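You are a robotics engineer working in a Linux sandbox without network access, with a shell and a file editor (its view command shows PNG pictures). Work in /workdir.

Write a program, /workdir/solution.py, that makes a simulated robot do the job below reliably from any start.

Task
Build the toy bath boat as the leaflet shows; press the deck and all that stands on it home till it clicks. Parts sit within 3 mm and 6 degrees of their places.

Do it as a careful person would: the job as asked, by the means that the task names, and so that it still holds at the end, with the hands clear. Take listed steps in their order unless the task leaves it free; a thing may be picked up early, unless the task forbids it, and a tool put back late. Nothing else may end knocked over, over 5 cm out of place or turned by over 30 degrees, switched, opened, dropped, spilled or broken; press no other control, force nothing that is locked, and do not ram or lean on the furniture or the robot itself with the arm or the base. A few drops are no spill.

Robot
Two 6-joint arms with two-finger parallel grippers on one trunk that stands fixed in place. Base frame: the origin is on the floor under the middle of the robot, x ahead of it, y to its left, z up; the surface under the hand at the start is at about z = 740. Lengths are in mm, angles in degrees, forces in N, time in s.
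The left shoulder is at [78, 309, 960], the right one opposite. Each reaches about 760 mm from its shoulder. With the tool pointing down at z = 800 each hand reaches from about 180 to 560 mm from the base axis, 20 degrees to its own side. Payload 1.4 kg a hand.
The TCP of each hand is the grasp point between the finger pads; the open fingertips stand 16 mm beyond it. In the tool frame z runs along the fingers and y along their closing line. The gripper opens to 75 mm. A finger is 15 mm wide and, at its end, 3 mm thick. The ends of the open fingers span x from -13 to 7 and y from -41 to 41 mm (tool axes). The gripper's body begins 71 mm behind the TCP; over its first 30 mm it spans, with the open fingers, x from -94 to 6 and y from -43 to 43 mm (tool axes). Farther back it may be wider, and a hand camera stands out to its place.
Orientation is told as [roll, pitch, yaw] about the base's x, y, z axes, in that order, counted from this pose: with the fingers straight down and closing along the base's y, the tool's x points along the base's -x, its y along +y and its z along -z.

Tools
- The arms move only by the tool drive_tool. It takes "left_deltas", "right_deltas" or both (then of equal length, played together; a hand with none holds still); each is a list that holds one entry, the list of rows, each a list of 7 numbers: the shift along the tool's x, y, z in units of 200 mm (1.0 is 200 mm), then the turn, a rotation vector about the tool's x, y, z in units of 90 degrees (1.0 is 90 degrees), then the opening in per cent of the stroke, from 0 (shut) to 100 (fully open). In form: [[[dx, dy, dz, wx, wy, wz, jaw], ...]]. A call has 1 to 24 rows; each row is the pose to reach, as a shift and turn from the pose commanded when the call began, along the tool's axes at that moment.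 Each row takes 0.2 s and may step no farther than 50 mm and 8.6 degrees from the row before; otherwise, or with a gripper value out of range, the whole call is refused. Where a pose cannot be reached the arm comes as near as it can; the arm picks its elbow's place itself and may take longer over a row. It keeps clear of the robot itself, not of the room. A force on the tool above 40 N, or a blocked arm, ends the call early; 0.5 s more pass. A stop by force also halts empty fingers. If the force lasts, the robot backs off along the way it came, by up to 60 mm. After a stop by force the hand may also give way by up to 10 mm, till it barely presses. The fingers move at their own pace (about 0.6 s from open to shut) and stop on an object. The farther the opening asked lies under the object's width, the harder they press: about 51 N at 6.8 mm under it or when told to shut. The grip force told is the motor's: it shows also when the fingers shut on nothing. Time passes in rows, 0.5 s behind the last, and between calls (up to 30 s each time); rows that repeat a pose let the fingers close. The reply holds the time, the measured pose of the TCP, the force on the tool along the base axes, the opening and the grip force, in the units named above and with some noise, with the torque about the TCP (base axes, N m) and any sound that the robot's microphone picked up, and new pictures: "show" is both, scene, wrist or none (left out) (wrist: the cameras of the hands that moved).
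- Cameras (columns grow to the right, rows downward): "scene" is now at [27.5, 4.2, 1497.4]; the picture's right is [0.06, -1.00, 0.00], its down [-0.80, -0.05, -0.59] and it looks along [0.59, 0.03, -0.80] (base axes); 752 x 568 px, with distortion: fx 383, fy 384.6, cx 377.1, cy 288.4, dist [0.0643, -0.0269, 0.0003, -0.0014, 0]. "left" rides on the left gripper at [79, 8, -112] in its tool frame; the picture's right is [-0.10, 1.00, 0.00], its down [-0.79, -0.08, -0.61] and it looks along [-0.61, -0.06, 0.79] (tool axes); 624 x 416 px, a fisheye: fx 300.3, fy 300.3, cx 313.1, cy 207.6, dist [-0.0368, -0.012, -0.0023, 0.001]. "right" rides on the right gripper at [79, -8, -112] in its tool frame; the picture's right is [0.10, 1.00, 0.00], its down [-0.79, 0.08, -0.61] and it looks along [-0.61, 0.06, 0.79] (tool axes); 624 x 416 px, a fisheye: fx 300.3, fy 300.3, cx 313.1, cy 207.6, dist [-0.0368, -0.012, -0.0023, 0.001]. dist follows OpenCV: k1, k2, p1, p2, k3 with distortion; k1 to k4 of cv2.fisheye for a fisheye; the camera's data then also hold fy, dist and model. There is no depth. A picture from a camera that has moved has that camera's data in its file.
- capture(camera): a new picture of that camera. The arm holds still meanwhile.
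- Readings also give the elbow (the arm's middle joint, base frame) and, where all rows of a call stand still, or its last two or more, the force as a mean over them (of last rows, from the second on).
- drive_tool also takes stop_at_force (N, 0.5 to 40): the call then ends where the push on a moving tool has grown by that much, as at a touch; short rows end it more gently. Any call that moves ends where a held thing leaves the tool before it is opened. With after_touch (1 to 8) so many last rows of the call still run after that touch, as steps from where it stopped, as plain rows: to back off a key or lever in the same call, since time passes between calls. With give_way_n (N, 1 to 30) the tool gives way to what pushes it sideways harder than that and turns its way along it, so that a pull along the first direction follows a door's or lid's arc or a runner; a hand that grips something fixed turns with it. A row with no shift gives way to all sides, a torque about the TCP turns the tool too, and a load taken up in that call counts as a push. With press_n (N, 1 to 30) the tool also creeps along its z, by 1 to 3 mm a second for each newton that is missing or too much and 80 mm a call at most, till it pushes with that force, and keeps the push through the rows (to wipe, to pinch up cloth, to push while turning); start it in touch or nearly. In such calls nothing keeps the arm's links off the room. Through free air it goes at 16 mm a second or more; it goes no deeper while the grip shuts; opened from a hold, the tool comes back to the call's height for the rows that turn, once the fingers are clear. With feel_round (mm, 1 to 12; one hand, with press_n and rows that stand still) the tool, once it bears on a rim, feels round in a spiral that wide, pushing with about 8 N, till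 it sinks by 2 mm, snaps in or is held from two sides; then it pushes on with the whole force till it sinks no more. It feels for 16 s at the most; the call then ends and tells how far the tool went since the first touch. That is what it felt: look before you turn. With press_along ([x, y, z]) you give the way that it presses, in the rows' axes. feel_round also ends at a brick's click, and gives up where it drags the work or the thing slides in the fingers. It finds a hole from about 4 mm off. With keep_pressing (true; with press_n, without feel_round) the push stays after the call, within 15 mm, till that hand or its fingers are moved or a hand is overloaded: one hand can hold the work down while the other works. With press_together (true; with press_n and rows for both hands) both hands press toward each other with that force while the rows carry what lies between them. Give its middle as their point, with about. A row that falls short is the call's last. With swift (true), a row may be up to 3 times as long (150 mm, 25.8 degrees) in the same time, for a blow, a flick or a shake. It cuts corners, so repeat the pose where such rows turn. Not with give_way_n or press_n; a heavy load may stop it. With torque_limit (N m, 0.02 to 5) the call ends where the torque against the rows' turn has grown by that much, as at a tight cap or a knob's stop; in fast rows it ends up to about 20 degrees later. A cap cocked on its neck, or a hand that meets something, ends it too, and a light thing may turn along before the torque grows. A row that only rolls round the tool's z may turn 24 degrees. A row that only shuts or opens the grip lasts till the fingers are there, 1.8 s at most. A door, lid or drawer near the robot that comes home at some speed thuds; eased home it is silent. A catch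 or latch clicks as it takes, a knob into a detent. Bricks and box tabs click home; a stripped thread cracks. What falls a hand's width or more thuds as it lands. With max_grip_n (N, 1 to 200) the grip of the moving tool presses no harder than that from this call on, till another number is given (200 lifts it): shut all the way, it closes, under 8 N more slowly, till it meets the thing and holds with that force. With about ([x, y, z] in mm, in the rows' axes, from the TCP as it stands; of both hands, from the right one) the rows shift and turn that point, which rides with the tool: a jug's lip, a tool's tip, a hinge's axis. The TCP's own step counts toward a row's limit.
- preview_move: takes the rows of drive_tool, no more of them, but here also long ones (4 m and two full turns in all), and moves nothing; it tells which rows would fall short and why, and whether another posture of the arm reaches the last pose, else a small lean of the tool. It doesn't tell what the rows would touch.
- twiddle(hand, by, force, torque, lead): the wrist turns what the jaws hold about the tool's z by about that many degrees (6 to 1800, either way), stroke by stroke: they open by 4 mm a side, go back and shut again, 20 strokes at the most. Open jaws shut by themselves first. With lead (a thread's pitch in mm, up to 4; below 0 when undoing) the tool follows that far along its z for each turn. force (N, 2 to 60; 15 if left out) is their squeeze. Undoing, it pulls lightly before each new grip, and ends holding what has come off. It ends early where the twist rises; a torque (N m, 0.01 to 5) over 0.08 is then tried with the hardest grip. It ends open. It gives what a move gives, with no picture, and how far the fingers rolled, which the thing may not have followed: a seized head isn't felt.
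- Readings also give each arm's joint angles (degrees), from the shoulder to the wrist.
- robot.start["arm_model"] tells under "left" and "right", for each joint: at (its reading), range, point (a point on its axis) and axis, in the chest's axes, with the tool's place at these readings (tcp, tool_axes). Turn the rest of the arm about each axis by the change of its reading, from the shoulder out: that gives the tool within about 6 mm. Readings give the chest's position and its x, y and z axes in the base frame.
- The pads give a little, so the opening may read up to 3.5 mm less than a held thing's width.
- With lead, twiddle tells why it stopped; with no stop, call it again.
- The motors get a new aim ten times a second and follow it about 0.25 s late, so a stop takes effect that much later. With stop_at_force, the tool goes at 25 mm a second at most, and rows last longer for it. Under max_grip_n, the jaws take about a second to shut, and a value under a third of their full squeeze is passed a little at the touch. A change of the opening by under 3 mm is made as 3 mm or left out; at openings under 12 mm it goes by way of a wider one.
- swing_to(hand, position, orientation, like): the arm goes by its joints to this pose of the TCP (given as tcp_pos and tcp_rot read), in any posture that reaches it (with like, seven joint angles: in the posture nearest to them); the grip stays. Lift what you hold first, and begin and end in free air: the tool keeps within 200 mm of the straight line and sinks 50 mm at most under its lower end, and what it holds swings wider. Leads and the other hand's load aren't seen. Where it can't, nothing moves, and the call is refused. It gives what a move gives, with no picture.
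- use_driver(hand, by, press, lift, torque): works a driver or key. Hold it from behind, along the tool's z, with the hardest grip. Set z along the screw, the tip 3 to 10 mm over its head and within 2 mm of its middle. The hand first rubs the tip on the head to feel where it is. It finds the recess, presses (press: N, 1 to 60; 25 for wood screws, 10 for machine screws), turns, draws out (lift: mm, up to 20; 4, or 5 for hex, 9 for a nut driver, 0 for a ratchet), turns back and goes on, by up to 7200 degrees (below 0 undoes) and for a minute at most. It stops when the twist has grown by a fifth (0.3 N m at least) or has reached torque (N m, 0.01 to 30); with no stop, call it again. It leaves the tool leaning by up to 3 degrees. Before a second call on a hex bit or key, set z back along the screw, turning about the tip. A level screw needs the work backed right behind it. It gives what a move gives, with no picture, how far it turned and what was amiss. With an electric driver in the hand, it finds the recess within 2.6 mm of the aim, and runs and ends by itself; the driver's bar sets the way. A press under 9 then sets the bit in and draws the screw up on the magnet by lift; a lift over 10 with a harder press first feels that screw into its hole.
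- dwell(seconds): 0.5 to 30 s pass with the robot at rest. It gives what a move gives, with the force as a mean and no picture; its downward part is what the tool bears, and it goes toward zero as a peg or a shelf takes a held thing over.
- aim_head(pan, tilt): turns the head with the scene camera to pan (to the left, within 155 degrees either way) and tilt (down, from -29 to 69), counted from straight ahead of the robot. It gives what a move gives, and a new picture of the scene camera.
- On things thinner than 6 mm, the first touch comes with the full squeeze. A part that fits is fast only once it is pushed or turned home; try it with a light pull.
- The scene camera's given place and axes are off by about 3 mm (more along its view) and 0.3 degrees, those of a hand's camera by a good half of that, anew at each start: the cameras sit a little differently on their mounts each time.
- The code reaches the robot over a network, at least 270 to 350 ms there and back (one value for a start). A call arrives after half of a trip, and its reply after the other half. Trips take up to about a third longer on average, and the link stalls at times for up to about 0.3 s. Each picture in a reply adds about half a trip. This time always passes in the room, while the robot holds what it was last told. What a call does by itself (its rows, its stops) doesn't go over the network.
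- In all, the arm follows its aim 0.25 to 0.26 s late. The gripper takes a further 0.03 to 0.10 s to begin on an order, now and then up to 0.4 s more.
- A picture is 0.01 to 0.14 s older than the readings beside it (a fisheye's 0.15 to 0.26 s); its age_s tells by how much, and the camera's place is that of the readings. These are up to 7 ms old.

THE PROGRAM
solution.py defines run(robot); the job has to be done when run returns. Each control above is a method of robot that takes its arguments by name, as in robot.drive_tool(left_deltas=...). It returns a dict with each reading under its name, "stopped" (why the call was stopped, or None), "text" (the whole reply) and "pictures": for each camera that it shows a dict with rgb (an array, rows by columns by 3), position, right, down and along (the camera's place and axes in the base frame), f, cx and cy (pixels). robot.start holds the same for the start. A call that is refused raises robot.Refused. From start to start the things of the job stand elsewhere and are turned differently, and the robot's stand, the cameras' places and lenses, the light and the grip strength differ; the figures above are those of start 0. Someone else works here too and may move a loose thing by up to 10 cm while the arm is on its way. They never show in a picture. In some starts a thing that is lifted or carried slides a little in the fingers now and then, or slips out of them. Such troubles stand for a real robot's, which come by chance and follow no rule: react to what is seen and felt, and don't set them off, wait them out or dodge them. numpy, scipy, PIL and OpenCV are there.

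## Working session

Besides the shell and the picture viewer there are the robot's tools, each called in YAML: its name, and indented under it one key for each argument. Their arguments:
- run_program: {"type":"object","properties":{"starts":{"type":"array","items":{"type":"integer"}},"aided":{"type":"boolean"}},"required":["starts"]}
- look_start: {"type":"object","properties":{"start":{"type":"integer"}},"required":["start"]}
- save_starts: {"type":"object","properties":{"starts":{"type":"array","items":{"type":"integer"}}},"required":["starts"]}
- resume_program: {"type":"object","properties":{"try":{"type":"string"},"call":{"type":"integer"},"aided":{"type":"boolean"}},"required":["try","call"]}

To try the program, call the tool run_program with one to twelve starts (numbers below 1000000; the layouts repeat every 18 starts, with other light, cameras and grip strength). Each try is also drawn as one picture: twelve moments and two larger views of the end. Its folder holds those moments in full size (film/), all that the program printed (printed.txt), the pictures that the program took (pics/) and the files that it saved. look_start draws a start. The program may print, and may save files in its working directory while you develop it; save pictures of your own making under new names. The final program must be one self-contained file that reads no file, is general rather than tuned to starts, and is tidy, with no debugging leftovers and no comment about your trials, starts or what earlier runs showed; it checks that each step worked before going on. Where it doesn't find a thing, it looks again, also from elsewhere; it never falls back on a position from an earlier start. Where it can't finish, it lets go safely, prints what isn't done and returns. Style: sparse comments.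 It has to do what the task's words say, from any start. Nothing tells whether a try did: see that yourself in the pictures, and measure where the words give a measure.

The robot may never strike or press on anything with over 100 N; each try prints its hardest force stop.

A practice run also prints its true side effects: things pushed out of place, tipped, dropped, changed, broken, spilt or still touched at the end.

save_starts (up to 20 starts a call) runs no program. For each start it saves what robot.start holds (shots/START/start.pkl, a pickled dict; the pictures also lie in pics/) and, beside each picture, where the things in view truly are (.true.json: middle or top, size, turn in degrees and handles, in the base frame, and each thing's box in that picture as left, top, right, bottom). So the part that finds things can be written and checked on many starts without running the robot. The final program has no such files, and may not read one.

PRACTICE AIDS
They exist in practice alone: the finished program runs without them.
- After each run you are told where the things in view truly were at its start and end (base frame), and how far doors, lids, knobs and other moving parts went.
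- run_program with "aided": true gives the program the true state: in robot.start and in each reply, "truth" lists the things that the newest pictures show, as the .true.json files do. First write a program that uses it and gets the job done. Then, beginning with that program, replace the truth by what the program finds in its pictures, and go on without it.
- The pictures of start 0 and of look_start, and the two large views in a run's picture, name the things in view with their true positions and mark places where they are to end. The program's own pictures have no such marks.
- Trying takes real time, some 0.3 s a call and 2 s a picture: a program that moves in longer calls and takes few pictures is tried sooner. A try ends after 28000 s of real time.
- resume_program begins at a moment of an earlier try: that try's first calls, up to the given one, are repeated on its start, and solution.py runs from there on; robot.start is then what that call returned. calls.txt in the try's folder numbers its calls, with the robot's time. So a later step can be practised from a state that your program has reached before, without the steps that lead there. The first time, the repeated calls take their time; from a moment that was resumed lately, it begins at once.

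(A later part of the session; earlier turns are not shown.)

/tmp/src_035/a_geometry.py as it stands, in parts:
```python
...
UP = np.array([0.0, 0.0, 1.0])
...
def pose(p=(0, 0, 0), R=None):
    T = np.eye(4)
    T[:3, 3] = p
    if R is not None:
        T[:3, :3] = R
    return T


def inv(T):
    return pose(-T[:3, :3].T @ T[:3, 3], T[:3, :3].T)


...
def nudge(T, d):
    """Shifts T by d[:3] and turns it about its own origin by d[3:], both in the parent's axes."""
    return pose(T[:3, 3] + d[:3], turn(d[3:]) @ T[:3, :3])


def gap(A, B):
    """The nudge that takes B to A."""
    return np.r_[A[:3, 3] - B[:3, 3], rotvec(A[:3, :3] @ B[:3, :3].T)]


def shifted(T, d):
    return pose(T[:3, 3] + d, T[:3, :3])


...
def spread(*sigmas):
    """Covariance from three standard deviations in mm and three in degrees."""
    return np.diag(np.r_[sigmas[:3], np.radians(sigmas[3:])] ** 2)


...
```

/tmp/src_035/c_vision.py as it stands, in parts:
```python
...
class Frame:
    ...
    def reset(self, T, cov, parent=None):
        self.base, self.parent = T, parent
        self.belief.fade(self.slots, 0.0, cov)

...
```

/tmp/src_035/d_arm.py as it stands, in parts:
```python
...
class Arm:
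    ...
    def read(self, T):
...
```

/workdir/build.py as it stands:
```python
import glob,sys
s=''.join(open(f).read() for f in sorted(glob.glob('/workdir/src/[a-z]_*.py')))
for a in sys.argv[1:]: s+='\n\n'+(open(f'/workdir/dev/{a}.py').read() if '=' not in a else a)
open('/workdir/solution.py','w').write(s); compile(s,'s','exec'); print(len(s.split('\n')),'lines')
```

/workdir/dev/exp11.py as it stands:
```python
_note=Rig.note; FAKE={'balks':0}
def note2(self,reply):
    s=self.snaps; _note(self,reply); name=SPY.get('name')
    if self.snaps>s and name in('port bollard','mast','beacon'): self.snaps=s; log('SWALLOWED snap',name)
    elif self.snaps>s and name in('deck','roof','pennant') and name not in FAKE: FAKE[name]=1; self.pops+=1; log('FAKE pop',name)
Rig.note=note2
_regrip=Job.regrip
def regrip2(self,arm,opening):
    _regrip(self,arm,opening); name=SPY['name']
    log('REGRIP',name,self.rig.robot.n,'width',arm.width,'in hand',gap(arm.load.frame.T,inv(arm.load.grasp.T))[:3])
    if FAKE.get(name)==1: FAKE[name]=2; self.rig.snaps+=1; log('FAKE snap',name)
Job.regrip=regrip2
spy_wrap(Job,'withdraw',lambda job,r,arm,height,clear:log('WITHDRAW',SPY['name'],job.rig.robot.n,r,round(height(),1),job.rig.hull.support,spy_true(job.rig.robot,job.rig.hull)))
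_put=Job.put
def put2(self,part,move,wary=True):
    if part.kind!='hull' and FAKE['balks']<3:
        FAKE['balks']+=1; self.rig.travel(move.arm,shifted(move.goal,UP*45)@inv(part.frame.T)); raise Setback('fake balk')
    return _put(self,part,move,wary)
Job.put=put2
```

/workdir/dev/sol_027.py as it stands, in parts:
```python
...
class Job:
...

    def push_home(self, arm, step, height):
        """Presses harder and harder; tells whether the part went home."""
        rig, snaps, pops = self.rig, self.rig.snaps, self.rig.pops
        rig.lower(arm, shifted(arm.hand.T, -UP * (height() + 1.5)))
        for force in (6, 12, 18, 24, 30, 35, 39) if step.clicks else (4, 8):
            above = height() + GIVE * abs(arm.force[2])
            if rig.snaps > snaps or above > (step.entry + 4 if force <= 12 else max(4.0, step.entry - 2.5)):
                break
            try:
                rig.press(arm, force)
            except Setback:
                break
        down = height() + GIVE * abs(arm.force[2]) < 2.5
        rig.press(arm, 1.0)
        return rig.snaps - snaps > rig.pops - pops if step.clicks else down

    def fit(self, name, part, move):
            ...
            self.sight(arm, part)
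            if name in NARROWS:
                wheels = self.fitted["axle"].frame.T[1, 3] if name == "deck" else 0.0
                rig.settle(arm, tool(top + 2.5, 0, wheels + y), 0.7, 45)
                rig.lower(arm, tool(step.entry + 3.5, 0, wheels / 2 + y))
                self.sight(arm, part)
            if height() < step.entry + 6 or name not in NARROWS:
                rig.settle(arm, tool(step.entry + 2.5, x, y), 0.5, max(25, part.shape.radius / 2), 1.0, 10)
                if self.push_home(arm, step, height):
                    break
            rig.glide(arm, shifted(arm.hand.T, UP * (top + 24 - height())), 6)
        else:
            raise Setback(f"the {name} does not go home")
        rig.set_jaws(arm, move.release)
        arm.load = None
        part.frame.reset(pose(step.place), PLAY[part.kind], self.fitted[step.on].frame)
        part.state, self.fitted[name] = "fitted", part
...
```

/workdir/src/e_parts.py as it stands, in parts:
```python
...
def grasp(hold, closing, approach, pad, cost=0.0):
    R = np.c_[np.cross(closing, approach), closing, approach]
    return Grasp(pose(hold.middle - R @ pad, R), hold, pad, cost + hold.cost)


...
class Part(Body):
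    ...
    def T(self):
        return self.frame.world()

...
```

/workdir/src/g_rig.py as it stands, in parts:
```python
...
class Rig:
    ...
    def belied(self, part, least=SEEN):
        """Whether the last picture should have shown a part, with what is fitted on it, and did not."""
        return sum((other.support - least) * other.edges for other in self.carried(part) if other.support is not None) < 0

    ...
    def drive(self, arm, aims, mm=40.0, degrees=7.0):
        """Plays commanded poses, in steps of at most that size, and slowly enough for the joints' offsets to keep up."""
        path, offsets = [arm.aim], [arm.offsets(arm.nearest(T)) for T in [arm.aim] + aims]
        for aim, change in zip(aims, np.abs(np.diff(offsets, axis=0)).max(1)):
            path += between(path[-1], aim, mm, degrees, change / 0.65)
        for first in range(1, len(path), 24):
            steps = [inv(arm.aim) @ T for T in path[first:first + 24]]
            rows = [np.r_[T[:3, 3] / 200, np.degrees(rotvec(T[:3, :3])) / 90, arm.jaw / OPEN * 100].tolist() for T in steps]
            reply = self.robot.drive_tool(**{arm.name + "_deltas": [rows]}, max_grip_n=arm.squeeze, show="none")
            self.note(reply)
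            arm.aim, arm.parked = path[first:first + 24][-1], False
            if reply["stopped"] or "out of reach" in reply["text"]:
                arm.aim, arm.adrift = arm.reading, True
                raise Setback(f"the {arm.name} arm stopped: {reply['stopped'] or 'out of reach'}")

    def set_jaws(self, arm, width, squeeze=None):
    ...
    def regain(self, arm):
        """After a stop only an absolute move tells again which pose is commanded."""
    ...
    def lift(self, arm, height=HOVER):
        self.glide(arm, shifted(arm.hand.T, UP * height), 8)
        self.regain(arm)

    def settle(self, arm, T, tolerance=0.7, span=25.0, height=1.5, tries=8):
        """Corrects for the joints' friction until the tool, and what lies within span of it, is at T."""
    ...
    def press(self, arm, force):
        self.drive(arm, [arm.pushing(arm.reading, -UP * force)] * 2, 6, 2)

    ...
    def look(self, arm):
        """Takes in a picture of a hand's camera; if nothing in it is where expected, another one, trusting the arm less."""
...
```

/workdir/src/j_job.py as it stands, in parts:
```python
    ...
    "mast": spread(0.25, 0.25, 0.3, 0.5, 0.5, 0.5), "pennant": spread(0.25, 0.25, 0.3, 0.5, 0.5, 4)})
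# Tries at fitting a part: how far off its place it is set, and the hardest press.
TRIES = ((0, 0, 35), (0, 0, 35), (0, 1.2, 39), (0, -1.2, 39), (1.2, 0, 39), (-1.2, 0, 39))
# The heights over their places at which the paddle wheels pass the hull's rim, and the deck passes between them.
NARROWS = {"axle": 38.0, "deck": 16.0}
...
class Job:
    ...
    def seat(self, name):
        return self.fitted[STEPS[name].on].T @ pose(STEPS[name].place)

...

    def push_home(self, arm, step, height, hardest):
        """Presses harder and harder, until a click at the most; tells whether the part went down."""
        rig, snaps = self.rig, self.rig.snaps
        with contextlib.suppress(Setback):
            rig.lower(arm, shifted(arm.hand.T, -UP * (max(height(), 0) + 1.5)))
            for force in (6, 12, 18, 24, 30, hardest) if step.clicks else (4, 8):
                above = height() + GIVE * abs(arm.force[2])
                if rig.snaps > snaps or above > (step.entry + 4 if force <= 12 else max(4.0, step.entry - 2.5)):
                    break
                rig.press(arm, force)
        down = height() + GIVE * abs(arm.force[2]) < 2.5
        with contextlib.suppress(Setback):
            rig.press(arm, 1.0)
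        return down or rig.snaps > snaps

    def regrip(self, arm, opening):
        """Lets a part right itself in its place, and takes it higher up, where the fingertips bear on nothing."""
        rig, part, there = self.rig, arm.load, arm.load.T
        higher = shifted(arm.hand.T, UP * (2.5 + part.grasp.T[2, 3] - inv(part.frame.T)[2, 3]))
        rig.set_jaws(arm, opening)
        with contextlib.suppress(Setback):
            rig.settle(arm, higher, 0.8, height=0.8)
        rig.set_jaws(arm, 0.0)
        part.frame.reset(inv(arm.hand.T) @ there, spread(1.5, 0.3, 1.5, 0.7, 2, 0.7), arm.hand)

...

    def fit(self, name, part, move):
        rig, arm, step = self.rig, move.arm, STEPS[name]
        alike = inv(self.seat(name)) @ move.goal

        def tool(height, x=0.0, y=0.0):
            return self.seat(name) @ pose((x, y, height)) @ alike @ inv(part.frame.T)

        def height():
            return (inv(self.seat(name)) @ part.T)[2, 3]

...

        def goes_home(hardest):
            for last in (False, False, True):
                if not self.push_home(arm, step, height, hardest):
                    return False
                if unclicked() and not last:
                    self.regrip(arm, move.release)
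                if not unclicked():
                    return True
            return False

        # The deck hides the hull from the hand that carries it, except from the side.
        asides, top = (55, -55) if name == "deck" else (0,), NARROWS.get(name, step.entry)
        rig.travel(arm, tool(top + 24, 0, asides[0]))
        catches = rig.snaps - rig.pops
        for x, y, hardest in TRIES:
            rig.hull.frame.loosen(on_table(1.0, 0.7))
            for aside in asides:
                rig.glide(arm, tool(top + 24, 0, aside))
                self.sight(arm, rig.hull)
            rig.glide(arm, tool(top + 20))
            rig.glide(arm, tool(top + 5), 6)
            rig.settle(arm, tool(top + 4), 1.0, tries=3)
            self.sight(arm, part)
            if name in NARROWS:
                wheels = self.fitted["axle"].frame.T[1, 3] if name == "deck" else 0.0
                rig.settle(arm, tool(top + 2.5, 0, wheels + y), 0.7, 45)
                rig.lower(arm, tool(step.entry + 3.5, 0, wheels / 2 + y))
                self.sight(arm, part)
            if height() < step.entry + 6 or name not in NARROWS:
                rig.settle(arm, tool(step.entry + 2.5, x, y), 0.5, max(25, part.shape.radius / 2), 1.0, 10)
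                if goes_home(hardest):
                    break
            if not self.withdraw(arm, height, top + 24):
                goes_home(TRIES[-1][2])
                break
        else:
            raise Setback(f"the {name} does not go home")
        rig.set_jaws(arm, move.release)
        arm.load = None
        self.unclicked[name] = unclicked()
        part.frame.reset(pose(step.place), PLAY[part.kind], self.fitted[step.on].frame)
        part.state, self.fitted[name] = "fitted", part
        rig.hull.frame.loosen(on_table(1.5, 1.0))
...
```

View /tmp/a.png

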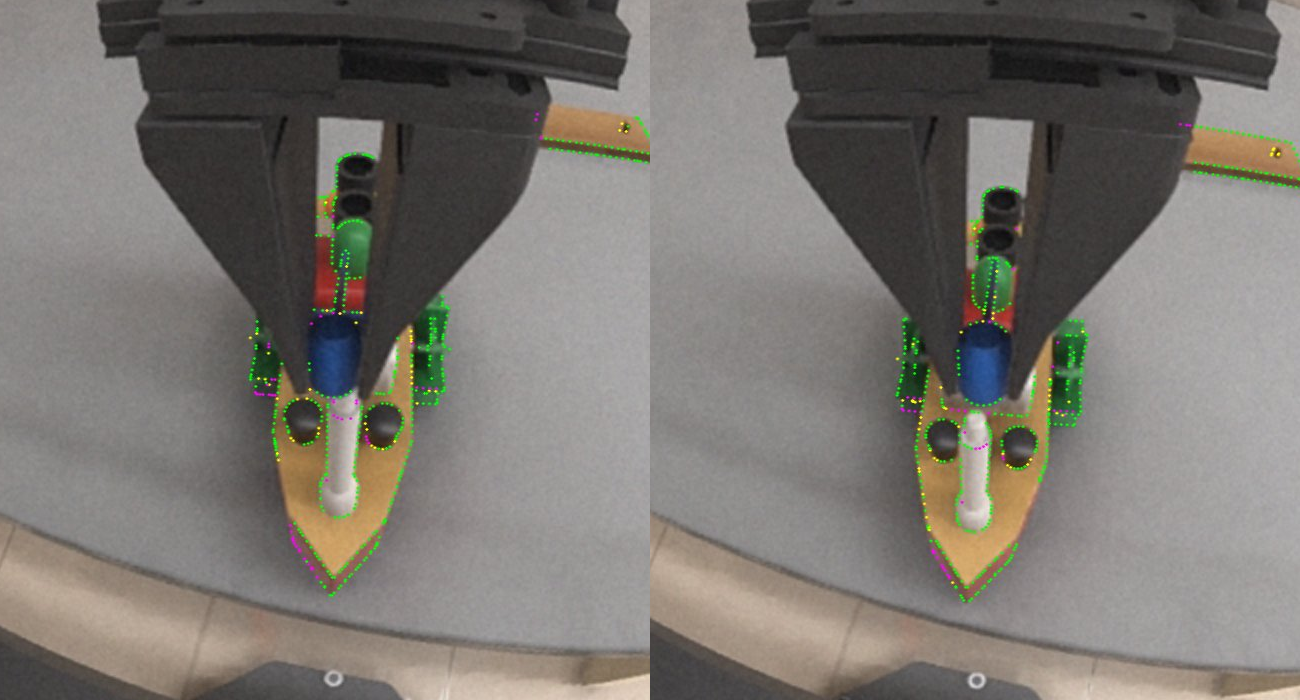

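```bash
cd /workdir; python - <<'EOF'
p='src/j_job.py'; s=open(p).read()
def rep(a,b):
    global s
    assert s.count(a)==1,a
    s=s.replace(a,b)
rep('''# Tries at fitting a part: how far off its place it is set, and the hardest press.
TRIES = ((0, 0, 35), (0, 0, 35), (0, 1.2, 39), (0, -1.2, 39), (1.2, 0, 39), (-1.2, 0, 39))
''','''# How far off its place a part is set in each try at fitting it.
TRIES = ((0, 0), (0, 0), (0, 1.2), (0, -1.2), (1.2, 0), (-1.2, 0))
''')
rep("def push_home(self, arm, step, height, hardest):","def push_home(self, arm, step, height):")
rep("(6, 12, 18, 24, 30, hardest)","(6, 12, 18, 24, 30, 35)")
a=s.index('    def regrip('); b=s.index('    def fit(')
s=s[:a]+'''    def regrip(self, arm, seat, opening):
        """Lets a part right itself in its seat, and takes it higher up, where the fingertips bear on nothing."""
        rig, part = self.rig, arm.load
        there = pose(part.T[:3, 3], seat[:3, :3])
        rig.set_jaws(arm, opening)
        rig.regain(arm)
        with contextlib.suppress(Setback):
            rig.settle(arm, shifted(there @ part.grasp.T, UP * 2.5), 0.8, height=0.8)
        rig.set_jaws(arm, 0.0)
        part.frame.reset(inv(arm.hand.T) @ there, spread(1.5, 0.3, 1.5, 0.7, 2, 0.7), arm.hand)

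    def withdraw(self, arm, height, clear):
        """Draws a part that has not gone home out again, and tells whether it came; a boat that comes along is set back."""
        rig, low = self.rig, arm.reading
        if height() > 3.5:
            rig.lift(arm, clear - height())
            return True
        with contextlib.suppress(Setback):
            rig.lift(arm, clear - height())
            x, P = rig.belief.x.copy(), rig.belief.P.copy()
            rig.look(arm)
            if not rig.belied(rig.hull) and height() > clear / 2:
                return True
            rig.belief.x, rig.belief.P = x, P
            rig.drive(arm, [low], 6)
        return False

'''+s[b:]
rep("def goes_home(hardest):","def goes_home():")
rep("self.push_home(arm, step, height, hardest)","self.push_home(arm, step, height)")
rep("self.regrip(arm, move.release)","self.regrip(arm, self.seat(name) @ alike, move.release)")
rep("for x, y, hardest in TRIES:","for x, y in TRIES:")
rep("if goes_home(hardest):","if goes_home():")
rep('''                goes_home(TRIES[-1][2])
''','')
open(p,'w').write(s)
p='src/g_rig.py'; s=open(p).read()
rep('''            steps = [inv(arm.aim) @ T for T in path[first:first + 24]]
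''','''            steps, lead = [inv(arm.aim) @ T for T in path[first:first + 24]], gap(arm.aim, arm.reading)
''')
rep('''                arm.aim, arm.adrift = arm.reading, True
''','''                arm.aim, arm.adrift = arm.reading if reply["stopped"] else nudge(arm.reading, lead), True
''')
open(p,'w').write(s)
EOF
sed -n '/^def nudge/,/^def [a-m]/p;/^def gap/,/^$/p' src/a_geometry.py; grep -n "left the tool" runs/0[1-3]*/printed.txt | head; awk '/REGRIP beacon 1167/{p=1} p' runs/042_start5/log.txt | grep -v ^MOVED | sed -n 1,16p | cut -c1-200
```

```text
def nudge(T, d):
    """Shifts T by d[:3] and turns it about its own origin by d[3:], both in the parent's axes."""
    return pose(T[:3, 3] + d[:3], turn(d[3:]) @ T[:3, :3])


def gap(A, B):
def gap(A, B):
    """The nudge that takes B to A."""
    return np.r_[A[:3, 3] - B[:3, 3], rotvec(A[:3, :3] @ B[:3, :3].T)]

runs/012_start11/printed.txt:5:Setback: the left arm stopped: stopped in row 4 (left hand): the held thing left the tool; the commanded pose is now the measured one
runs/018_start1/printed.txt:1:Setback: the right arm stopped: stopped in row 7 (right hand): the held thing left the tool; the commanded pose is now the measured one
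runs/020_start40/printed.txt:1:Setback: the right arm stopped: stopped in row 10 (right hand): the held thing left the tool; the commanded pose is now the measured one
runs/022_start54/printed.txt:1:Setback: the right arm stopped: stopped in row 4 (right hand): the held thing left the tool; the commanded pose is now the measured one
runs/022_start58/printed.txt:1:Setback: the left arm stopped: stopped in row 13 (left hand): the held thing left the tool; the commanded pose is now the measured one
runs/024_start200/printed.txt:1:Setback: the right arm stopped: stopped in row 13 (right hand): the held thing left the tool; the commanded pose is now the measured one
runs/027_start219/printed.txt:1:Setback: the left arm stopped: stopped in row 5 (left hand): the held thing left the tool; the commanded pose is now the measured one
runs/027_start220/printed.txt:1:Setback: the left arm stopped: stopped in row 5 (left hand): the held thing left the tool; the commanded pose is now the measured one
runs/027_start220/printed.txt:2:Setback: the left arm stopped: stopped in row 1 (left hand): the held thing left the tool; the commanded pose is now the measured one
runs/033_start235/printed.txt:1:Setback: the left arm stopped: stopped in row 4 (left hand): the held thing left the tool; the commanded pose is now the measured one
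REGRIP beacon 1167 width 13.8 in hand [2.2 0.5 1.6]
  lower 1175 left 0.5 F[-0.5  1.2  4.7] lead[ -2.2   0.2 -10.4] at[-3.2  1.2 -3.9 -1.1 -0.3 -0.3]
  press 1176 6 F[-1.3 -0.3  5.3] lead[ -0.1  -3.9 -15.1] at[-4.4  2.1 -4.2 -0.9 -0.4 -0.4]
  press 1177 12 F[ 0.   1.  12.4] lead[  1.   -9.6 -30.3] at[-5.   2.3 -4.8 -0.7 -0.4 -0.4]
  press 1178 18 F[-1.6 -1.5 18.7] lead[  2.  -14.7 -45.1] at[-4.9  2.6 -5.8 -0.6 -0.5 -0.3]
  press 1179 24 F[-1.9  1.6 24.7] lead[  1.8 -20.7 -60. ] at[-5.   2.6 -6.7 -0.3 -0.6 -0.2]
  press 1180 30 F[-0.2  0.3 29.4] lead[  3.2 -24.7 -72.7] at[-3.6  4.2 -9.7  0.3 -1.  -0.3]
  press 1181 35 F[-1.7  0.9 35.2] lead[  2.9 -29.1 -84.3] at[ -3.6   4.8 -13.1   0.6  -1.2  -0.2]
  press 1182 1.0 F[-0.3  1.2  6.3] lead[ -0.7  -2.8 -11.6] at[-4.3  2.1 -4.  -0.8 -1.  -0.2]
  look 1184 hand axle=0.1 deck=0.1 boll=0.2 boll=0.3 ring=0.0 cabi=0.0 stac=0.0 whee=0.3 roof=0.1 beac*=0.0 mast=0.4  held [ 2.2  0.5  1.6 -0.2 -0.5 -0.1] sd[1.5 0.3 1.5 0.7 2.  0.7] true-est [ -9.8  
   !! call 1185 stopped in row 1 (right hand): the held thing left the tool; the commanded pose is now the measured one ['stopped in row 1 (right hand): the held thing left the tool; the commanded pos
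PRINT Setback: the right arm stopped: stopped in row 1 (right hand): the held thing left the tool; the commanded pose is now the measured one
STEP beacon call 1189 t 1886.7
  look 1190 scene hull=0.7 boll=0.1 boll=0.3 stac=0.4 
  look 1192 hand  
  look 1194 hand mast=0.4 
```

```bash
cd /workdir; sed -i 's/def regrip2(self,arm,opening):/def regrip2(self,arm,seat,opening):/; s/_regrip(self,arm,opening)/_regrip(self,arm,seat,opening)/' dev/exp11.py; python build.py spy exp11
```

```text
2289 lines
```

run_program:
  starts: [5,16,90003,10]
  aided: true

```text
start 5: the program ran to its end; ended at 2188 s after 1424 calls; force stops 0; side effects: none; picture: runs/043_start5/film.png
truly, at the start (base frame, mm): red boat hull middle [675.0, -60.0, 760.0], turned -48.0 degrees; steel ballast block middle [509.0, -48.0, 749.0], turned -10.0 degrees; green paddle axle middle [378.0, 288.0, 765.0], turned 15.0 degrees; orange life ring middle [525.0, 152.0, 744.0], turned -10.0 degrees; orange life ring middle [554.0, 225.0, 744.0], turned 102.0 degrees; beige boat deck middle [412.0, -9.0, 757.0], turned -93.0 degrees; black bollard middle [468.0, 159.0, 748.0], turned -146.0 degrees; black bollard middle [563.0, 67.0, 748.0], turned 133.0 degrees; white cabin middle [426.0, -235.0, 758.0], turned -151.0 degrees; blue wheelhouse middle [445.0, -397.0, 753.0], turned -69.0 degrees; red roof middle [496.0, -110.0, 749.0], turned -68.0 degrees; green beacon middle [534.0, -253.0, 749.0], turned 53.0 degrees; white mast middle [688.0, -269.0, 795.0], turned -101.0 degrees; blue pennant middle [528.0, -434.0, 744.0], turned -10.0 degrees; yellow smokestack middle [613.0, -195.0, 749.0], turned -40.0 degrees; yellow smokestack middle [523.0, -338.0, 749.0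], turned 86.0 degrees
truly, at the end (base frame, mm): red boat hull middle [327.0, -8.0, 760.0], turned 179.0 degrees; green paddle axle middle [342.0, -9.0, 769.0], turned -1.0 degrees; orange life ring middle [407.0, -10.0, 791.0], turned 150.0 degrees; orange life ring middle [407.0, -10.0, 800.0], turned 57.0 degrees; beige boat deck middle [327.0, -8.0, 790.0], turned 179.0 degrees; black bollard middle [285.0, -23.0, 794.0], turned -31.0 degrees; black bollard middle [286.0, 9.0, 794.0], turned -41.0 degrees; white cabin middle [345.0, -8.0, 804.0], turned 179.0 degrees; blue wheelhouse middle [321.0, -8.0, 830.0], turned 178.0 degrees; red roof middle [321.0, -8.0, 850.0], turned -1.0 degrees; green beacon middle [321.0, -8.0, 860.0], turned 148.0 degrees; white mast middle [256.0, -6.0, 831.0], turned 5.0 degrees; blue pennant middle [270.0, -7.0, 877.0], turned 178.0 degrees; yellow smokestack middle [373.0, -9.0, 834.0], turned 176.0 degrees; yellow smokestack middle [349.0, -9.0, 834.0], turned -172.0 degrees
Setback: fake balk
Setback: fake balk
Setback: fake balk
Not home: port bollard, beacon, mast

start 16: the program ran to its end; ended at 2256 s after 1438 calls; force stops 0; side effects: none; picture: runs/043_start16/film.png
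truly, at the start (base frame, mm): red boat hull middle [325.0, -160.0, 760.0], turned -173.0 degrees; steel ballast block middle [575.0, 248.0, 749.0], turned 6.0 degrees; green paddle axle middle [404.0, 377.0, 765.0], turned 19.0 degrees; orange life ring middle [290.0, 177.0, 744.0], turned -161.0 degrees; orange life ring middle [405.0, 257.0, 744.0], turned 144.0 degrees; beige boat deck middle [483.0, 34.0, 757.0], turned -157.0 degrees; black bollard middle [303.0, 282.0, 748.0], turned 63.0 degrees; black bollard middle [346.0, 186.0, 748.0], turned 95.0 degrees; white cabin middle [303.0, 42.0, 758.0], turned -108.0 degrees; blue wheelhouse middle [631.0, -240.0, 753.0], turned -80.0 degrees; red roof middle [608.0, -103.0, 749.0], turned -98.0 degrees; green beacon middle [500.0, -91.0, 749.0], turned 76.0 degrees; white mast middle [550.0, -190.0, 795.0], turned -90.0 degrees; blue pennant middle [440.0, -296.0, 744.0], turned 56.0 degrees; yellow smokestack middle [211.0, -264.0, 749.0], turned -40.0 degrees; yellow smokestack middle [297.0, -69.0, 749.0], turned -136.0 degrees
truly, at the end (base frame, mm): red boat hull middle [327.0, -1.0, 760.0], turned 178.0 degrees; green paddle axle middle [341.0, -2.0, 769.0], turned 178.0 degrees; orange life ring middle [406.0, -3.0, 791.0], turned -89.0 degrees; orange life ring middle [406.0, -3.0, 800.0], turned -82.0 degrees; beige boat deck middle [327.0, -1.0, 790.0], turned 178.0 degrees; black bollard middle [286.0, 17.0, 794.0], turned 72.0 degrees; black bollard middle [285.0, -15.0, 794.0], turned 173.0 degrees; white cabin middle [344.0, -1.0, 804.0], turned 178.0 degrees; blue wheelhouse middle [320.0, 0.0, 830.0], turned 178.0 degrees; red roof middle [320.0, 0.0, 850.0], turned 179.0 degrees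; green beacon middle [320.0, 0.0, 860.0], turned 153.0 degrees; white mast middle [255.0, 2.0, 831.0], turned 1.0 degrees; blue pennant middle [269.0, 1.0, 877.0], turned 179.0 degrees; yellow smokestack middle [348.0, -1.0, 834.0], turned -174.0 degrees; yellow smokestack middle [372.0, -2.0, 834.0], turned -164.0 degrees
Setback: fake balk
Setback: fake balk
Setback: fake balk
Not home: port bollard, beacon, mast

start 90003: the program ran to its end; ended at 2625 s after 1537 calls; force stops 0; side effects: none; picture: runs/043_start90003/film.png
truly, at the start (base frame, mm): red boat hull middle [353.0, 207.0, 760.0], turned -160.0 degrees; steel ballast block middle [507.0, 556.0, 749.0], turned 69.0 degrees; green paddle axle middle [508.0, 414.0, 765.0], turned -129.0 degrees; orange life ring middle [680.0, 62.0, 744.0], turned 81.0 degrees; orange life ring middle [425.0, 493.0, 744.0], turned 93.0 degrees; beige boat deck middle [515.0, 73.0, 757.0], turned -96.0 degrees; black bollard middle [566.0, 228.0, 748.0], turned 45.0 degrees; black bollard middle [439.0, 308.0, 748.0], turned 149.0 degrees; white cabin middle [405.0, -8.0, 758.0], turned -80.0 degrees; blue wheelhouse middle [503.0, -111.0, 753.0], turned 85.0 degrees; red roof middle [624.0, 195.0, 749.0], turned 91.0 degrees; green beacon middle [581.0, -264.0, 749.0], turned -166.0 degrees; white mast middle [608.0, -76.0, 795.0], turned -81.0 degrees; blue pennant middle [470.0, -245.0, 744.0], turned -74.0 degrees; yellow smokestack middle [758.0, 71.0, 749.0], turned 42.0 degrees; yellow smokestack middle [425.0, -124.0, 749.0], turned 16.0 degrees
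truly, at the end (base frame, mm): red boat hull middle [327.0, -6.0, 760.0], turned -179.0 degrees; green paddle axle middle [342.0, -6.0, 769.0], turned -179.0 degrees; orange life ring middle [407.0, -5.0, 800.0], turned -155.0 degrees; beige boat deck middle [327.0, -6.0, 790.0], turned -179.0 degrees; black bollard middle [286.0, 9.0, 794.0], turned -50.0 degrees; black bollard middle [286.0, -23.0, 794.0], turned -117.0 degrees; white cabin middle [345.0, -6.0, 804.0], turned -179.0 degrees; blue wheelhouse middle [321.0, -6.0, 830.0], turned -179.0 degrees; red roof middle [321.0, -6.0, 850.0], turned 1.0 degrees; green beacon middle [321.0, -6.0, 860.0], turned 89.0 degrees; white mast middle [256.0, -7.0, 831.0], turned -5.0 degrees; blue pennant middle [270.0, -7.0, 877.0], turned -178.0 degrees; yellow smokestack middle [349.0, -6.0, 834.0], turned -90.0 degrees; yellow smokestack middle [373.0, -5.0, 834.0], turned 174.0 degrees
Setback: fake balk
Setback: fake balk
Setback: fake balk
Setback: the ballast is not where it was
Setback: something is in the left hand's way
Setback: the jaws missed the stack
Not home: port bollard, beacon, mast

start 10: the program ran to its end; ended at 2156 s after 1319 calls; force stops 0; side effects: none; picture: runs/043_start10/film.png
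truly, at the start (base frame, mm): red boat hull middle [299.0, -169.0, 760.0], turned 133.0 degrees; steel ballast block middle [289.0, 103.0, 749.0], turned 87.0 degrees; green paddle axle middle [627.0, 194.0, 765.0], turned 102.0 degrees; orange life ring middle [448.0, 169.0, 744.0], turned 176.0 degrees; orange life ring middle [481.0, 75.0, 744.0], turned 150.0 degrees; beige boat deck middle [560.0, -74.0, 757.0], turned -31.0 degrees; black bollard middle [564.0, 65.0, 748.0], turned 135.0 degrees; black bollard middle [328.0, 174.0, 748.0], turned -80.0 degrees; white cabin middle [264.0, -480.0, 758.0], turned 162.0 degrees; blue wheelhouse middle [515.0, -219.0, 753.0], turned -176.0 degrees; red roof middle [335.0, -405.0, 749.0], turned 124.0 degrees; green beacon middle [368.0, -292.0, 749.0], turned -82.0 degrees; white mast middle [417.0, -367.0, 795.0], turned -58.0 degrees; blue pennant middle [555.0, -298.0, 744.0], turned -7.0 degrees; yellow smokestack middle [494.0, -279.0, 749.0], turned -94.0 degrees; yellow smokestack middle [443.0, -239.0, 749.0], turned 54.0 degrees
truly, at the end (base frame, mm): red boat hull middle [324.0, 2.0, 760.0], turned -180.0 degrees; green paddle axle middle [339.0, 3.0, 769.0], turned 0.0 degrees; orange life ring middle [404.0, 3.0, 800.0], turned -30.0 degrees; orange life ring middle [404.0, 2.0, 791.0], turned 119.0 degrees; beige boat deck middle [324.0, 2.0, 790.0], turned -180.0 degrees; black bollard middle [283.0, 18.0, 794.0], turned -126.0 degrees; black bollard middle [283.0, -14.0, 794.0], turned -15.0 degrees; white cabin middle [342.0, 2.0, 804.0], turned -180.0 degrees; blue wheelhouse middle [318.0, 2.0, 830.0], turned -180.0 degrees; red roof middle [318.0, 2.0, 850.0], turned -180.0 degrees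; green beacon middle [318.0, 2.0, 860.0], turned -68.0 degrees; white mast middle [253.0, 2.0, 831.0], turned -2.0 degrees; blue pennant middle [267.0, 2.0, 877.0], turned -179.0 degrees; yellow smokestack middle [346.0, 2.0, 834.0], turned -174.0 degrees; yellow smokestack middle [370.0, 2.0, 834.0], turned -163.0 degrees; peg board middle [437.0, -401.0, 750.0], turned -58.0 degrees
Setback: fake balk
Setback: fake balk
Setback: fake balk
Setback: the hull is not where it was
Not home: port bollard, beacon, mast
```

```bash
cd /workdir; for s in 5 16 90003 10; do echo "=== $s"; grep -E "^(WITHDRAW)|!!" runs/043_start$s/log.txt | grep -v "heard: snap'" | cut -c1-170; done; grep -B7 -A1 -E "left hand's way|jaws missed" runs/043_start90003/log.txt | grep -v ^MOVED | cut -c1-230
```

```text
=== 5
WITHDRAW ballast 241 True 24.3 0.8174548749967376  true-est [-4.4 -0.4  0.1] tilt 0 yaw 180.0/180
WITHDRAW port bollard 488 False -1.7 0.0  true-est [-6.1  3.4 19.8] tilt 1 yaw 178.0/179
WITHDRAW beacon 1147 False -2.4 None  true-est [-4.6 -4.9 21.8] tilt 1 yaw 178.0/178
WITHDRAW mast 1221 True 30.3 0.5369885810023053  true-est [-4.5 -1.8 -1. ] tilt 0 yaw 178.0/178
WITHDRAW mast 1297 False -1.7 0.5821189279919385  true-est [-8.5 -8.6 22.1] tilt 3 yaw 179.0/178
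=== 16
WITHDRAW port bollard 556 False -0.9 0.0  true-est [-6.2 -1.8 18.5] tilt 2 yaw 179.0/180
WITHDRAW roof 1095 True 24.0 None  true-est [-2.3 -4.4 -0.6] tilt 0 yaw 179.0/179
WITHDRAW beacon 1220 False -2.8 None  true-est [-5.6 -5.9 21.3] tilt 2 yaw 179.0/179
WITHDRAW mast 1313 False -2.1 0.0  true-est [ -7.6 -10.2  21.4] tilt 3 yaw 179.0/179
=== 90003
WITHDRAW port bollard 406 False -2.2 0.0  true-est [-4.6 -0.9 21.5] tilt 2 yaw -180.0/-179
WITHDRAW beacon 1248 True 28.3 None  true-est [-2.1 -4.9 -0.4] tilt 0 yaw -180.0/-180
   !! call 1310 None ['heard: pop']
WITHDRAW beacon 1314 False -3.0 None  true-est [-1.8 -5.1 23.6] tilt 1 yaw -180.0/-180
WITHDRAW mast 1442 False -0.5 0.0  true-est [-10.3   3.2  24.2] tilt 2 yaw -180.0/-179
=== 10
WITHDRAW port bollard 445 False -1.9 0.07407407407407407  true-est [-5.3  2.1 22.8] tilt 1 yaw -179.0/-180
WITHDRAW beacon 1105 False -1.6 None  true-est [-5.4 -0.8 21.3] tilt 2 yaw -179.0/-179
WITHDRAW mast 1200 False -1.3 0.26825913245641786  true-est [-6.3 -5.1 22.3] tilt 3 yaw -179.0/-178
  look 827 hand  
  found 827 stack [707.2 102.6 748.9] up [ 1.   0.1 -0. ] support 0.69  true-est [-5.2 -6.6  0.1] tilt 90 yaw -41.0/138
PICK stack call 827 t=1387.7 left at[707.2 102.6 748.9] z-axis[ 0.7  0.2 -0.7] q[ 20.  77.  43.  18. 117.  69.] hold(0, 0, 24) pad(4.9, 0.0, 14.0) open 24.0 -> [310.  260.  748.9] up[ 1.   0.1 -0. ] q[ -2.  45. 107.  60.  51. -93.
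  look 829 hand  
  settle 832 miss 0.8
  look 833 hand  
  settle 842 miss 11.7
PRINT Setback: something is in the left hand's way
STEP fore stack call 845 t 1446.0
--
  found 848 stack [708.4 102.4 748.9] up [1.  0.1 0. ] support 0.57  true-est [-4.4 -6.4  0.1] tilt 90 yaw -42.0/140
PICK stack call 848 t=1452.4 left at[708.4 102.4 748.9] z-axis[ 0.6 -0.1 -0.8] q[  24.   79.   39.   27.  101. -105.] hold(0, 0, 6) pad(-4.7, 0.0, 13.4) open 24.0 -> [475.2 180.7 748.9] up[ 1.   0.1 -0. ] q[ 32.  53.  91.  31. 125
  look 851 hand  
  settle 853 miss 0.8
  look 854 hand  
  settle 857 miss 0.7
  lower 863 left 4.4 F[ 2.4 -1.6  3.1] lead[ -4.1   0.1 -14.6] 
PRINT Setback: the jaws missed the stack
STEP fore stack call 868 t 1495.1
```

```bash
cd /workdir; python build.py; cp solution.py dev/sol_044.py; python -m pyflakes solution.py 2>&1 | head; sed -n '/    def push_home/,$p' solution.py; sed -n 1,30p solution.py
```

```text
2162 lines
python3.13: No module named pyflakes
    def push_home(self, arm, step, height):
        """Presses harder and harder, until a click at the most; tells whether the part went down."""
        rig, snaps = self.rig, self.rig.snaps
        with contextlib.suppress(Setback):
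            rig.lower(arm, shifted(arm.hand.T, -UP * (max(height(), 0) + 1.5)))
            for force in (6, 12, 18, 24, 30, 35) if step.clicks else (4, 8):
                above = height() + GIVE * abs(arm.force[2])
                if rig.snaps > snaps or above > (step.entry + 4 if force <= 12 else max(4.0, step.entry - 2.5)):
                    break
                rig.press(arm, force)
        down = height() + GIVE * abs(arm.force[2]) < 2.5
        with contextlib.suppress(Setback):
            rig.press(arm, 1.0)
        return down or rig.snaps > snaps

    def regrip(self, arm, seat, opening):
        """Lets a part right itself in its seat, and takes it higher up, where the fingertips bear on nothing."""
        rig, part = self.rig, arm.load
        there = pose(part.T[:3, 3], seat[:3, :3])
        rig.set_jaws(arm, opening)
        rig.regain(arm)
        with contextlib.suppress(Setback):
            rig.settle(arm, shifted(there @ part.grasp.T, UP * 2.5), 0.8, height=0.8)
        rig.set_jaws(arm, 0.0)
        part.frame.reset(inv(arm.hand.T) @ there, spread(1.5, 0.3, 1.5, 0.7, 2, 0.7), arm.hand)

    def withdraw(self, arm, height, clear):
        """Draws a part that has not gone home out again, and tells whether it came; a boat that comes along is set back."""
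        rig, low = self.rig, arm.reading
        if height() > 3.5:
            rig.lift(arm, clear - height())
            return True
        with contextlib.suppress(Setback):
            rig.lift(arm, clear - height())
            x, P = rig.belief.x.copy(), rig.belief.P.copy()
            rig.look(arm)
            if not rig.belied(rig.hull) and height() > clear / 2:
                return True
            rig.belief.x, rig.belief.P = x, P
            rig.drive(arm, [low], 6)
        return False

    def fit(self, name, part, move):
        rig, arm, step = self.rig, move.arm, STEPS[name]
        alike = inv(self.seat(name)) @ move.goal

        def tool(height, x=0.0, y=0.0):
            return self.seat(name) @ pose((x, y, height)) @ alike @ inv(part.frame.T)

        def height():
            return (inv(self.seat(name)) @ part.T)[2, 3]

        def unclicked():
            return step.clicks and rig.snaps - rig.pops <= catches

        def goes_home():
            for last in (False, False, True):
                if not self.push_home(arm, step, height):
                    return False
                if unclicked() and not last:
                    self.regrip(arm, self.seat(name) @ alike, move.release)
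                if not unclicked():
                    return True
            return False

        # The deck hides the hull from the hand that carries it, except from the side.
        asides, top = (55, -55) if name == "deck" else (0,), NARROWS.get(name, step.entry)
        rig.travel(arm, tool(top + 24, 0, asides[0]))
        catches = rig.snaps - rig.pops
        for x, y in TRIES:
            rig.hull.frame.loosen(on_table(1.0, 0.7))
            for aside in asides:
                rig.glide(arm, tool(top + 24, 0, aside))
                self.sight(arm, rig.hull)
            rig.glide(arm, tool(top + 20))
            rig.glide(arm, tool(top + 5), 6)
            rig.settle(arm, tool(top + 4), 1.0, tries=3)
            self.sight(arm, part)
            if name in NARROWS:
                wheels = self.fitted["axle"].frame.T[1, 3] if name == "deck" else 0.0
                rig.settle(arm, tool(top + 2.5, 0, wheels + y), 0.7, 45)
                rig.lower(arm, tool(step.entry + 3.5, 0, wheels / 2 + y))
                self.sight(arm, part)
            if height() < step.entry + 6 or name not in NARROWS:
                rig.settle(arm, tool(step.entry + 2.5, x, y), 0.5, max(25, part.shape.radius / 2), 1.0, 10)
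                if goes_home():
                    break
            if not self.withdraw(arm, height, top + 24):
                break
        else:
            raise Setback(f"the {name} does not go home")
        rig.set_jaws(arm, move.release)
        arm.load = None
        self.unclicked[name] = unclicked()
        part.frame.reset(pose(step.place), PLAY[part.kind], self.fitted[step.on].frame)
        part.state, self.fitted[name] = "fitted", part
        rig.hull.frame.loosen(on_table(1.5, 1.0))
        rig.lift(arm)
        rig.look(arm)
        if self.scout.misses(part):
            self.fitted.pop(name).lose()
            raise Setback(f"the {name} has not stayed in its place")

    def add(self, name):
        """Takes a step of the leaflet."""
        if name in self.fitted:
            return
        parts = self.scout.find(STEPS[name].kind)
        if self.rig.hull.state == "lost":
            self.scout.find("hull")
        part = min(parts, key=lambda part: np.linalg.norm(part.middle - self.rig.hull.middle))
        for _ in range(8):
            self.scout.inspect(part)
            move = part.upright and self.planner.fitting(part, self.seat(name))
            if move:
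                self.pick(part, move)
                return self.fit(name, part, move)
            self.stage(part, self.seat(name))
        raise Setback(f"the {name} does not come to stand within reach")

    def free_hands(self):
        """Sets down what a hand still holds, at the third try right where it is, and takes both hands off the work."""
        rig = self.rig
        for arm in rig.arms:
            part = arm.load
            if part and arm.width < part.grasp.hold.width - 4.5:
                part.lose()
                arm.load = None
            if not arm.parked:
                rig.lift(arm, 25)
            self.balks += bool(arm.load)
            if arm.load and self.balks > 2:
                with contextlib.suppress(Setback):
                    rig.lower(arm, shifted(resting(part.shape, part.T[:3, :3], part.middle) @ inv(part.frame.T), -UP * 2))
                self.let_go(arm, arm.width + 12)
            elif arm.load:
                R = part.shape.toppled(part.T[:3, :3])
                _, release, goal = self.planner.put_down(arm, part, part.grasp, *self.planner.places(part, R, self.berth()))
                if not release:
                    release, goal = part.grasp.hold.width + 7, resting(part.shape, R, part.origin)
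                self.put(part, Move(arm, part.grasp, release, release, goal), wary=False)
            rig.park(arm)
        self.balks = 0

    def attempt(self, action, *arguments):
        """Tries a few times; after any trouble the hands are freed first."""
        for _ in range(6):
            try:
                if self.shaken:
                    self.free_hands()
                self.shaken = False
                action(*arguments)
                return True
            except Exception as trouble:
                print(f"{type(trouble).__name__}: {trouble}")
                self.shaken = True
        return False


def run(robot):
    job = Job(robot)
    if job.attempt(job.prepare) and job.attempt(job.moor):
        for name in STEPS:
            if not job.attempt(job.add, name):
                break
    job.attempt(job.free_hands)
    undone = [name for name in STEPS if name not in job.fitted or job.unclicked[name]]
    print("Not home: " + ", ".join(undone) if undone else "The boat is built.")
"""Builds the toy bath boat: finds the parts by fitting their shapes to the pictures and presses them home in the leaflet's order."""
import collections
import contextlib
import copy
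import functools
import itertools

import cv2
import numpy as np
from scipy.spatial import ConvexHull
from scipy.spatial.transform import Rotation

TABLE = 740.0
HANDS = ("left", "right")
UP = np.array([0.0, 0.0, 1.0])
TOOL_DOWN = np.diag([-1.0, 1.0, -1.0])


# ---------------------------------------------------------------- geometry

def rot(axis, degrees):
    c, s = np.cos(np.radians(degrees)), np.sin(np.radians(degrees))
    i, j = {"x": (1, 2), "y": (2, 0), "z": (0, 1)}[axis]
    R = np.eye(3)
    R[i, i], R[i, j], R[j, i], R[j, j] = c, -s, s, c
    return R


def pose(p=(0, 0, 0), R=None):
    T = np.eye(4)
```

```bash
cd /workdir; awk '/FIT beacon/{p=1} /STEP mast/{p=0} p' runs/043_start90003/log.txt | grep -v ^MOVED | cut -c1-170 | tail -48; grep -h -A14 "FIT beacon" runs/043_*/log.txt | grep -E "held|snap'" | cut -c1-150
```

```text
  look 1234 hand beac*=1.0  held [-0.7 -0.1  0.9 -0.   0.1  0.1] sd[0.3 0.1 0.4 0.4 0.5 2.8] true-est [-2.5 -4.6  0.7] tilt 1 yaw 88.0/-120
  settle 1237 miss 0.5
  lower 1244 left 8.2 F[-0.9  0.1  4. ] lead[ -3.1  -2.2 -10.1] at[-0.4 -1.7  6.4 -0.7  0.6 -0. ]
  press 1245 6 F[-3.7 -1.7  5.4] lead[ -1.5  -3.6 -14.8] at[-2.   0.   5.8 -0.5  0.7 -0.1]
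  press 1246 12 F[-0.1  1.4 12.2] lead[ -0.7 -10.6 -29.9] at[-2.3  0.2  5.  -0.5  0.9 -0.1]
  press 1247 1.0 F[-2.7 -3.1  0.1] lead[ 0.8 -1.5 -4. ] at[-1.4 -0.5  6.3 -0.6  0.6 -0.1]
WITHDRAW beacon 1248 True 28.3 None  true-est [-2.1 -4.9 -0.4] tilt 0 yaw -180.0/-180
  look 1250 hand whee=0.5 beac*=0.9  held [-0.7 -0.1  0.9 -0.   0.1  0.1] sd[0.3 0.1 0.4 0.4 0.5 2.8] true-est [-3.1 -3.9  0.4] tilt 1 yaw 88.0/-120
  settle 1253 miss 0.5
  look 1254 hand cabi=0.5 beac*=1.0  held [-0.7 -0.1  0.8 -0.   0.1  0.1] sd[0.3 0.1 0.4 0.4 0.5 2.8] true-est [-3.  -3.3 -0. ] tilt 1 yaw 88.0/-120
  settle 1255 miss 0.4
  lower 1266 left 0.9 F[ 0.3 -0.7  4.4] lead[ -0.2  -0.4 -10.4] at[-0.1  0.5 -0.9  0.1 -0.2 -0. ]
  press 1267 6 F[-1.5 -1.5  5.8] lead[  0.1  -4.4 -15.1] at[-0.4  1.1 -1.1  0.5 -0.3 -0. ]
   !! call 1268 None ['heard: snap']
SWALLOWED snap beacon
  press 1268 12 F[-1.2  0.6 11.8] lead[  0.3  -9.5 -28.7] at[-0.7  1.4 -3.   0.7 -0.4  0.1]
  press 1269 18 F[ 0.3  2.8 19.4] lead[  0.7 -15.2 -44.6] at[-0.6  1.2 -4.   0.8 -0.3  0.3]
  press 1270 24 F[-0.6 -0.2 23.9] lead[  0.1 -20.8 -59.4] at[-0.1  1.2 -4.8  0.9 -0.3  0.4]
  press 1271 30 F[-2.1  0.  29. ] lead[ -0.4 -25.6 -71.4] at[ 1.   2.6 -8.   1.6 -0.5  0.5]
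  press 1272 35 F[-0.9 -0.6 33.8] lead[ -0.9 -30.  -82.7] at[  1.5   3.1 -11.4   1.9  -0.6   0.6]
  press 1273 1.0 F[4.7 4.  6.1] lead[ -1.1  -3.2 -12.2] at[ 0.3  0.1 -1.7  0.7 -0.2  0.7]
  settle 1278 miss 0.3
REGRIP beacon 1280 width 14.1 in hand [0.4 0.1 2.9]
  lower 1287 left 0.5 F[0.1 1.1 5.6] lead[ 0.5  0.2 -9.1] at[-0.1 -0.  -2.7 -0.3  0.2 -0. ]
  press 1288 6 F[-0.6  0.   6.5] lead[ -0.   -4.2 -15. ] at[-0.4  0.9 -3.2 -0.1  0.2  0. ]
  press 1289 12 F[-1.1  0.4 12.6] lead[  0.2 -10.  -29.5] at[-0.5  1.2 -4.3  0.1  0.2  0. ]
  press 1290 18 F[ 1.1  1.2 18.4] lead[  0.2 -16.6 -45. ] at[-0.   0.6 -4.8  0.2  0.3  0.2]
  press 1291 24 F[ 0.4  0.8 23.4] lead[ -1.5 -21.5 -59.1] at[-0.1  1.2 -5.9  0.4  0.2  0.3]
  press 1292 30 F[-1.3  0.3 28.1] lead[ -1.2 -26.8 -72. ] at[ 1.1  2.6 -8.4  1.  -0.1  0.4]
  press 1293 35 F[-0.8 -0.4 31. ] lead[ -1.1 -31.4 -82.4] at[  2.3   3.2 -12.2   1.3  -0.2   0.5]
  press 1294 1.0 F[-0.4 -1.4  3.7] lead[ -1.8  -3.3 -11.8] at[ 0.5  0.1 -2.9  0.3  0.3  0.5]
  settle 1297 miss 0.8
REGRIP beacon 1299 width 14.1 in hand [-0.1  0.1  2. ]
  lower 1304 left 0.7 F[-0.2  0.6  5.6] lead[-1.   0.2 -9.3] at[ 0.4  0.1 -3.7 -0.5  0.3 -0. ]
  press 1305 6 F[ 0.1 -0.2  6.5] lead[ -0.3  -4.7 -15. ] at[-0.   0.5 -4.1 -0.3  0.4  0. ]
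  press 1306 12 F[-1.  -0.9 12.2] lead[ -0.3 -10.5 -29.7] at[-0.1  0.7 -4.9 -0.1  0.5  0.1]
  press 1307 18 F[ 1.   0.1 17. ] lead[ -0.9 -16.5 -44.3] at[ 0.1  0.6 -5.9  0.1  0.3  0.2]
  press 1308 24 F[-0.4  1.  23.6] lead[ -2.2 -21.8 -58.8] at[-0.3  1.  -6.9  0.4  0.2  0.2]
  press 1309 30 F[-0.3 -0.1 29.7] lead[ -1.3 -26.5 -71.2] at[  1.4   2.7 -10.    1.1  -0.3   0.2]
   !! call 1310 None ['heard: pop']
  press 1310 35 F[-0.4  1.7 34.8] lead[ -2.2 -30.8 -82.5] at[  1.5   3.3 -13.4   1.4  -0.5   0.2]
   !! call 1311 None ['heard: snap']
SWALLOWED snap beacon
  press 1311 1.0 F[ 0.  -0.5  4.9] lead[ -1.6  -2.8 -12.1] at[-0.1  0.7 -3.8  0.3 -0.1  0.2]
  look 1313 hand axle=0.1 deck=0.3 boll=0.1 boll=0.0 cabi=0.1 stac=0.0 whee=0.0 roof=0.0 beac*=1.0  held [-1.2  0.1  1.4 -0.3  0.1  0.1] sd[0.6 0.2 1.1 0.7 1.7 0.7] true-
WITHDRAW beacon 1314 False -3.0 None  true-est [-1.8 -5.1 23.6] tilt 1 yaw -180.0/-180
  look 1317 hand axle=0.5 
DONE beacon support 0.9230769230769231  true-est [-2.9 -3.5 -1.1] tilt 0 yaw 88.0/-180 hull  true-est [-2.8 -3.8 -0.5] tilt 0 yaw -180.0/-180
  look 1041 hand beac*=0.9  held [-0.9  0.  -0.8 -0.1  0.   0.1] sd[0.3 0.2 0.4 0.4 0.6 2.8] true-est [-2.2  0.8 -0.5] tilt 0 yaw -68.0/17
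  look 1047 hand ring=0.5 beac*=0.8  held [-0.8  0.1 -0.8 -0.1  0.   0. ] sd[0.3 0.1 0.4 0.4 0.5 2.8] true-est [-2.7  1.  -0.5] tilt 1 yaw -68.0/16
   !! call 1063 None ['heard: snap']
  look 1147 hand ring=0.0 beac*=1.0  held [ 0.5  0.1 -0.3 -0.1  0.1  0.1] sd[0.3 0.2 0.4 0.5 0.6 2.8] true-est [-3.2 -4.8 -0.5] tilt 1 yaw 150.0/74
  look 1151 hand beac*=1.0  held [ 0.5  0.1 -0.3 -0.1  0.1  0.1] sd[0.3 0.1 0.4 0.4 0.6 2.8] true-est [-2.4 -4.9 -0. ] tilt 1 yaw 151.0/74
   !! call 1168 None ['heard: snap']
  look 1079 hand beac*=0.8 mast=0.4  held [ 1.   0.   1.1  0.   0.  -0. ] sd[0.3 0.2 0.4 0.4 0.6 2.8] true-est [-4.7 -1.4 -1.3] tilt 1 yaw 145.0/87
  look 1084 hand beac*=0.8 mast=0.4  held [ 1.1  0.   1.1 -0.   0.  -0.1] sd[0.3 0.1 0.4 0.4 0.6 2.8] true-est [-5.  -1.1 -0.7] tilt 1 yaw 146.0/88
   !! call 1098 None ['heard: snap']
  look 1230 hand ring=0.1 whee=0.4 beac*=1.0  held [-0.8 -0.1  0.9 -0.1  0.   0.1] sd[0.3 0.2 0.4 0.4 0.6 2.8] true-est [-2.1 -4.3 -0.1] tilt 1 yaw 88
  look 1234 hand beac*=1.0  held [-0.7 -0.1  0.9 -0.   0.1  0.1] sd[0.3 0.1 0.4 0.4 0.5 2.8] true-est [-2.5 -4.6  0.7] tilt 1 yaw 88.0/-120
  look 1250 hand whee=0.5 beac*=0.9  held [-0.7 -0.1  0.9 -0.   0.1  0.1] sd[0.3 0.1 0.4 0.4 0.5 2.8] true-est [-3.1 -3.9  0.4] tilt 1 yaw 88.0/-120
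  look 1254 hand cabi=0.5 beac*=1.0  held [-0.7 -0.1  0.8 -0.   0.1  0.1] sd[0.3 0.1 0.4 0.4 0.5 2.8] true-est [-3.  -3.3 -0. ] tilt 1 yaw 88.0/-120
```

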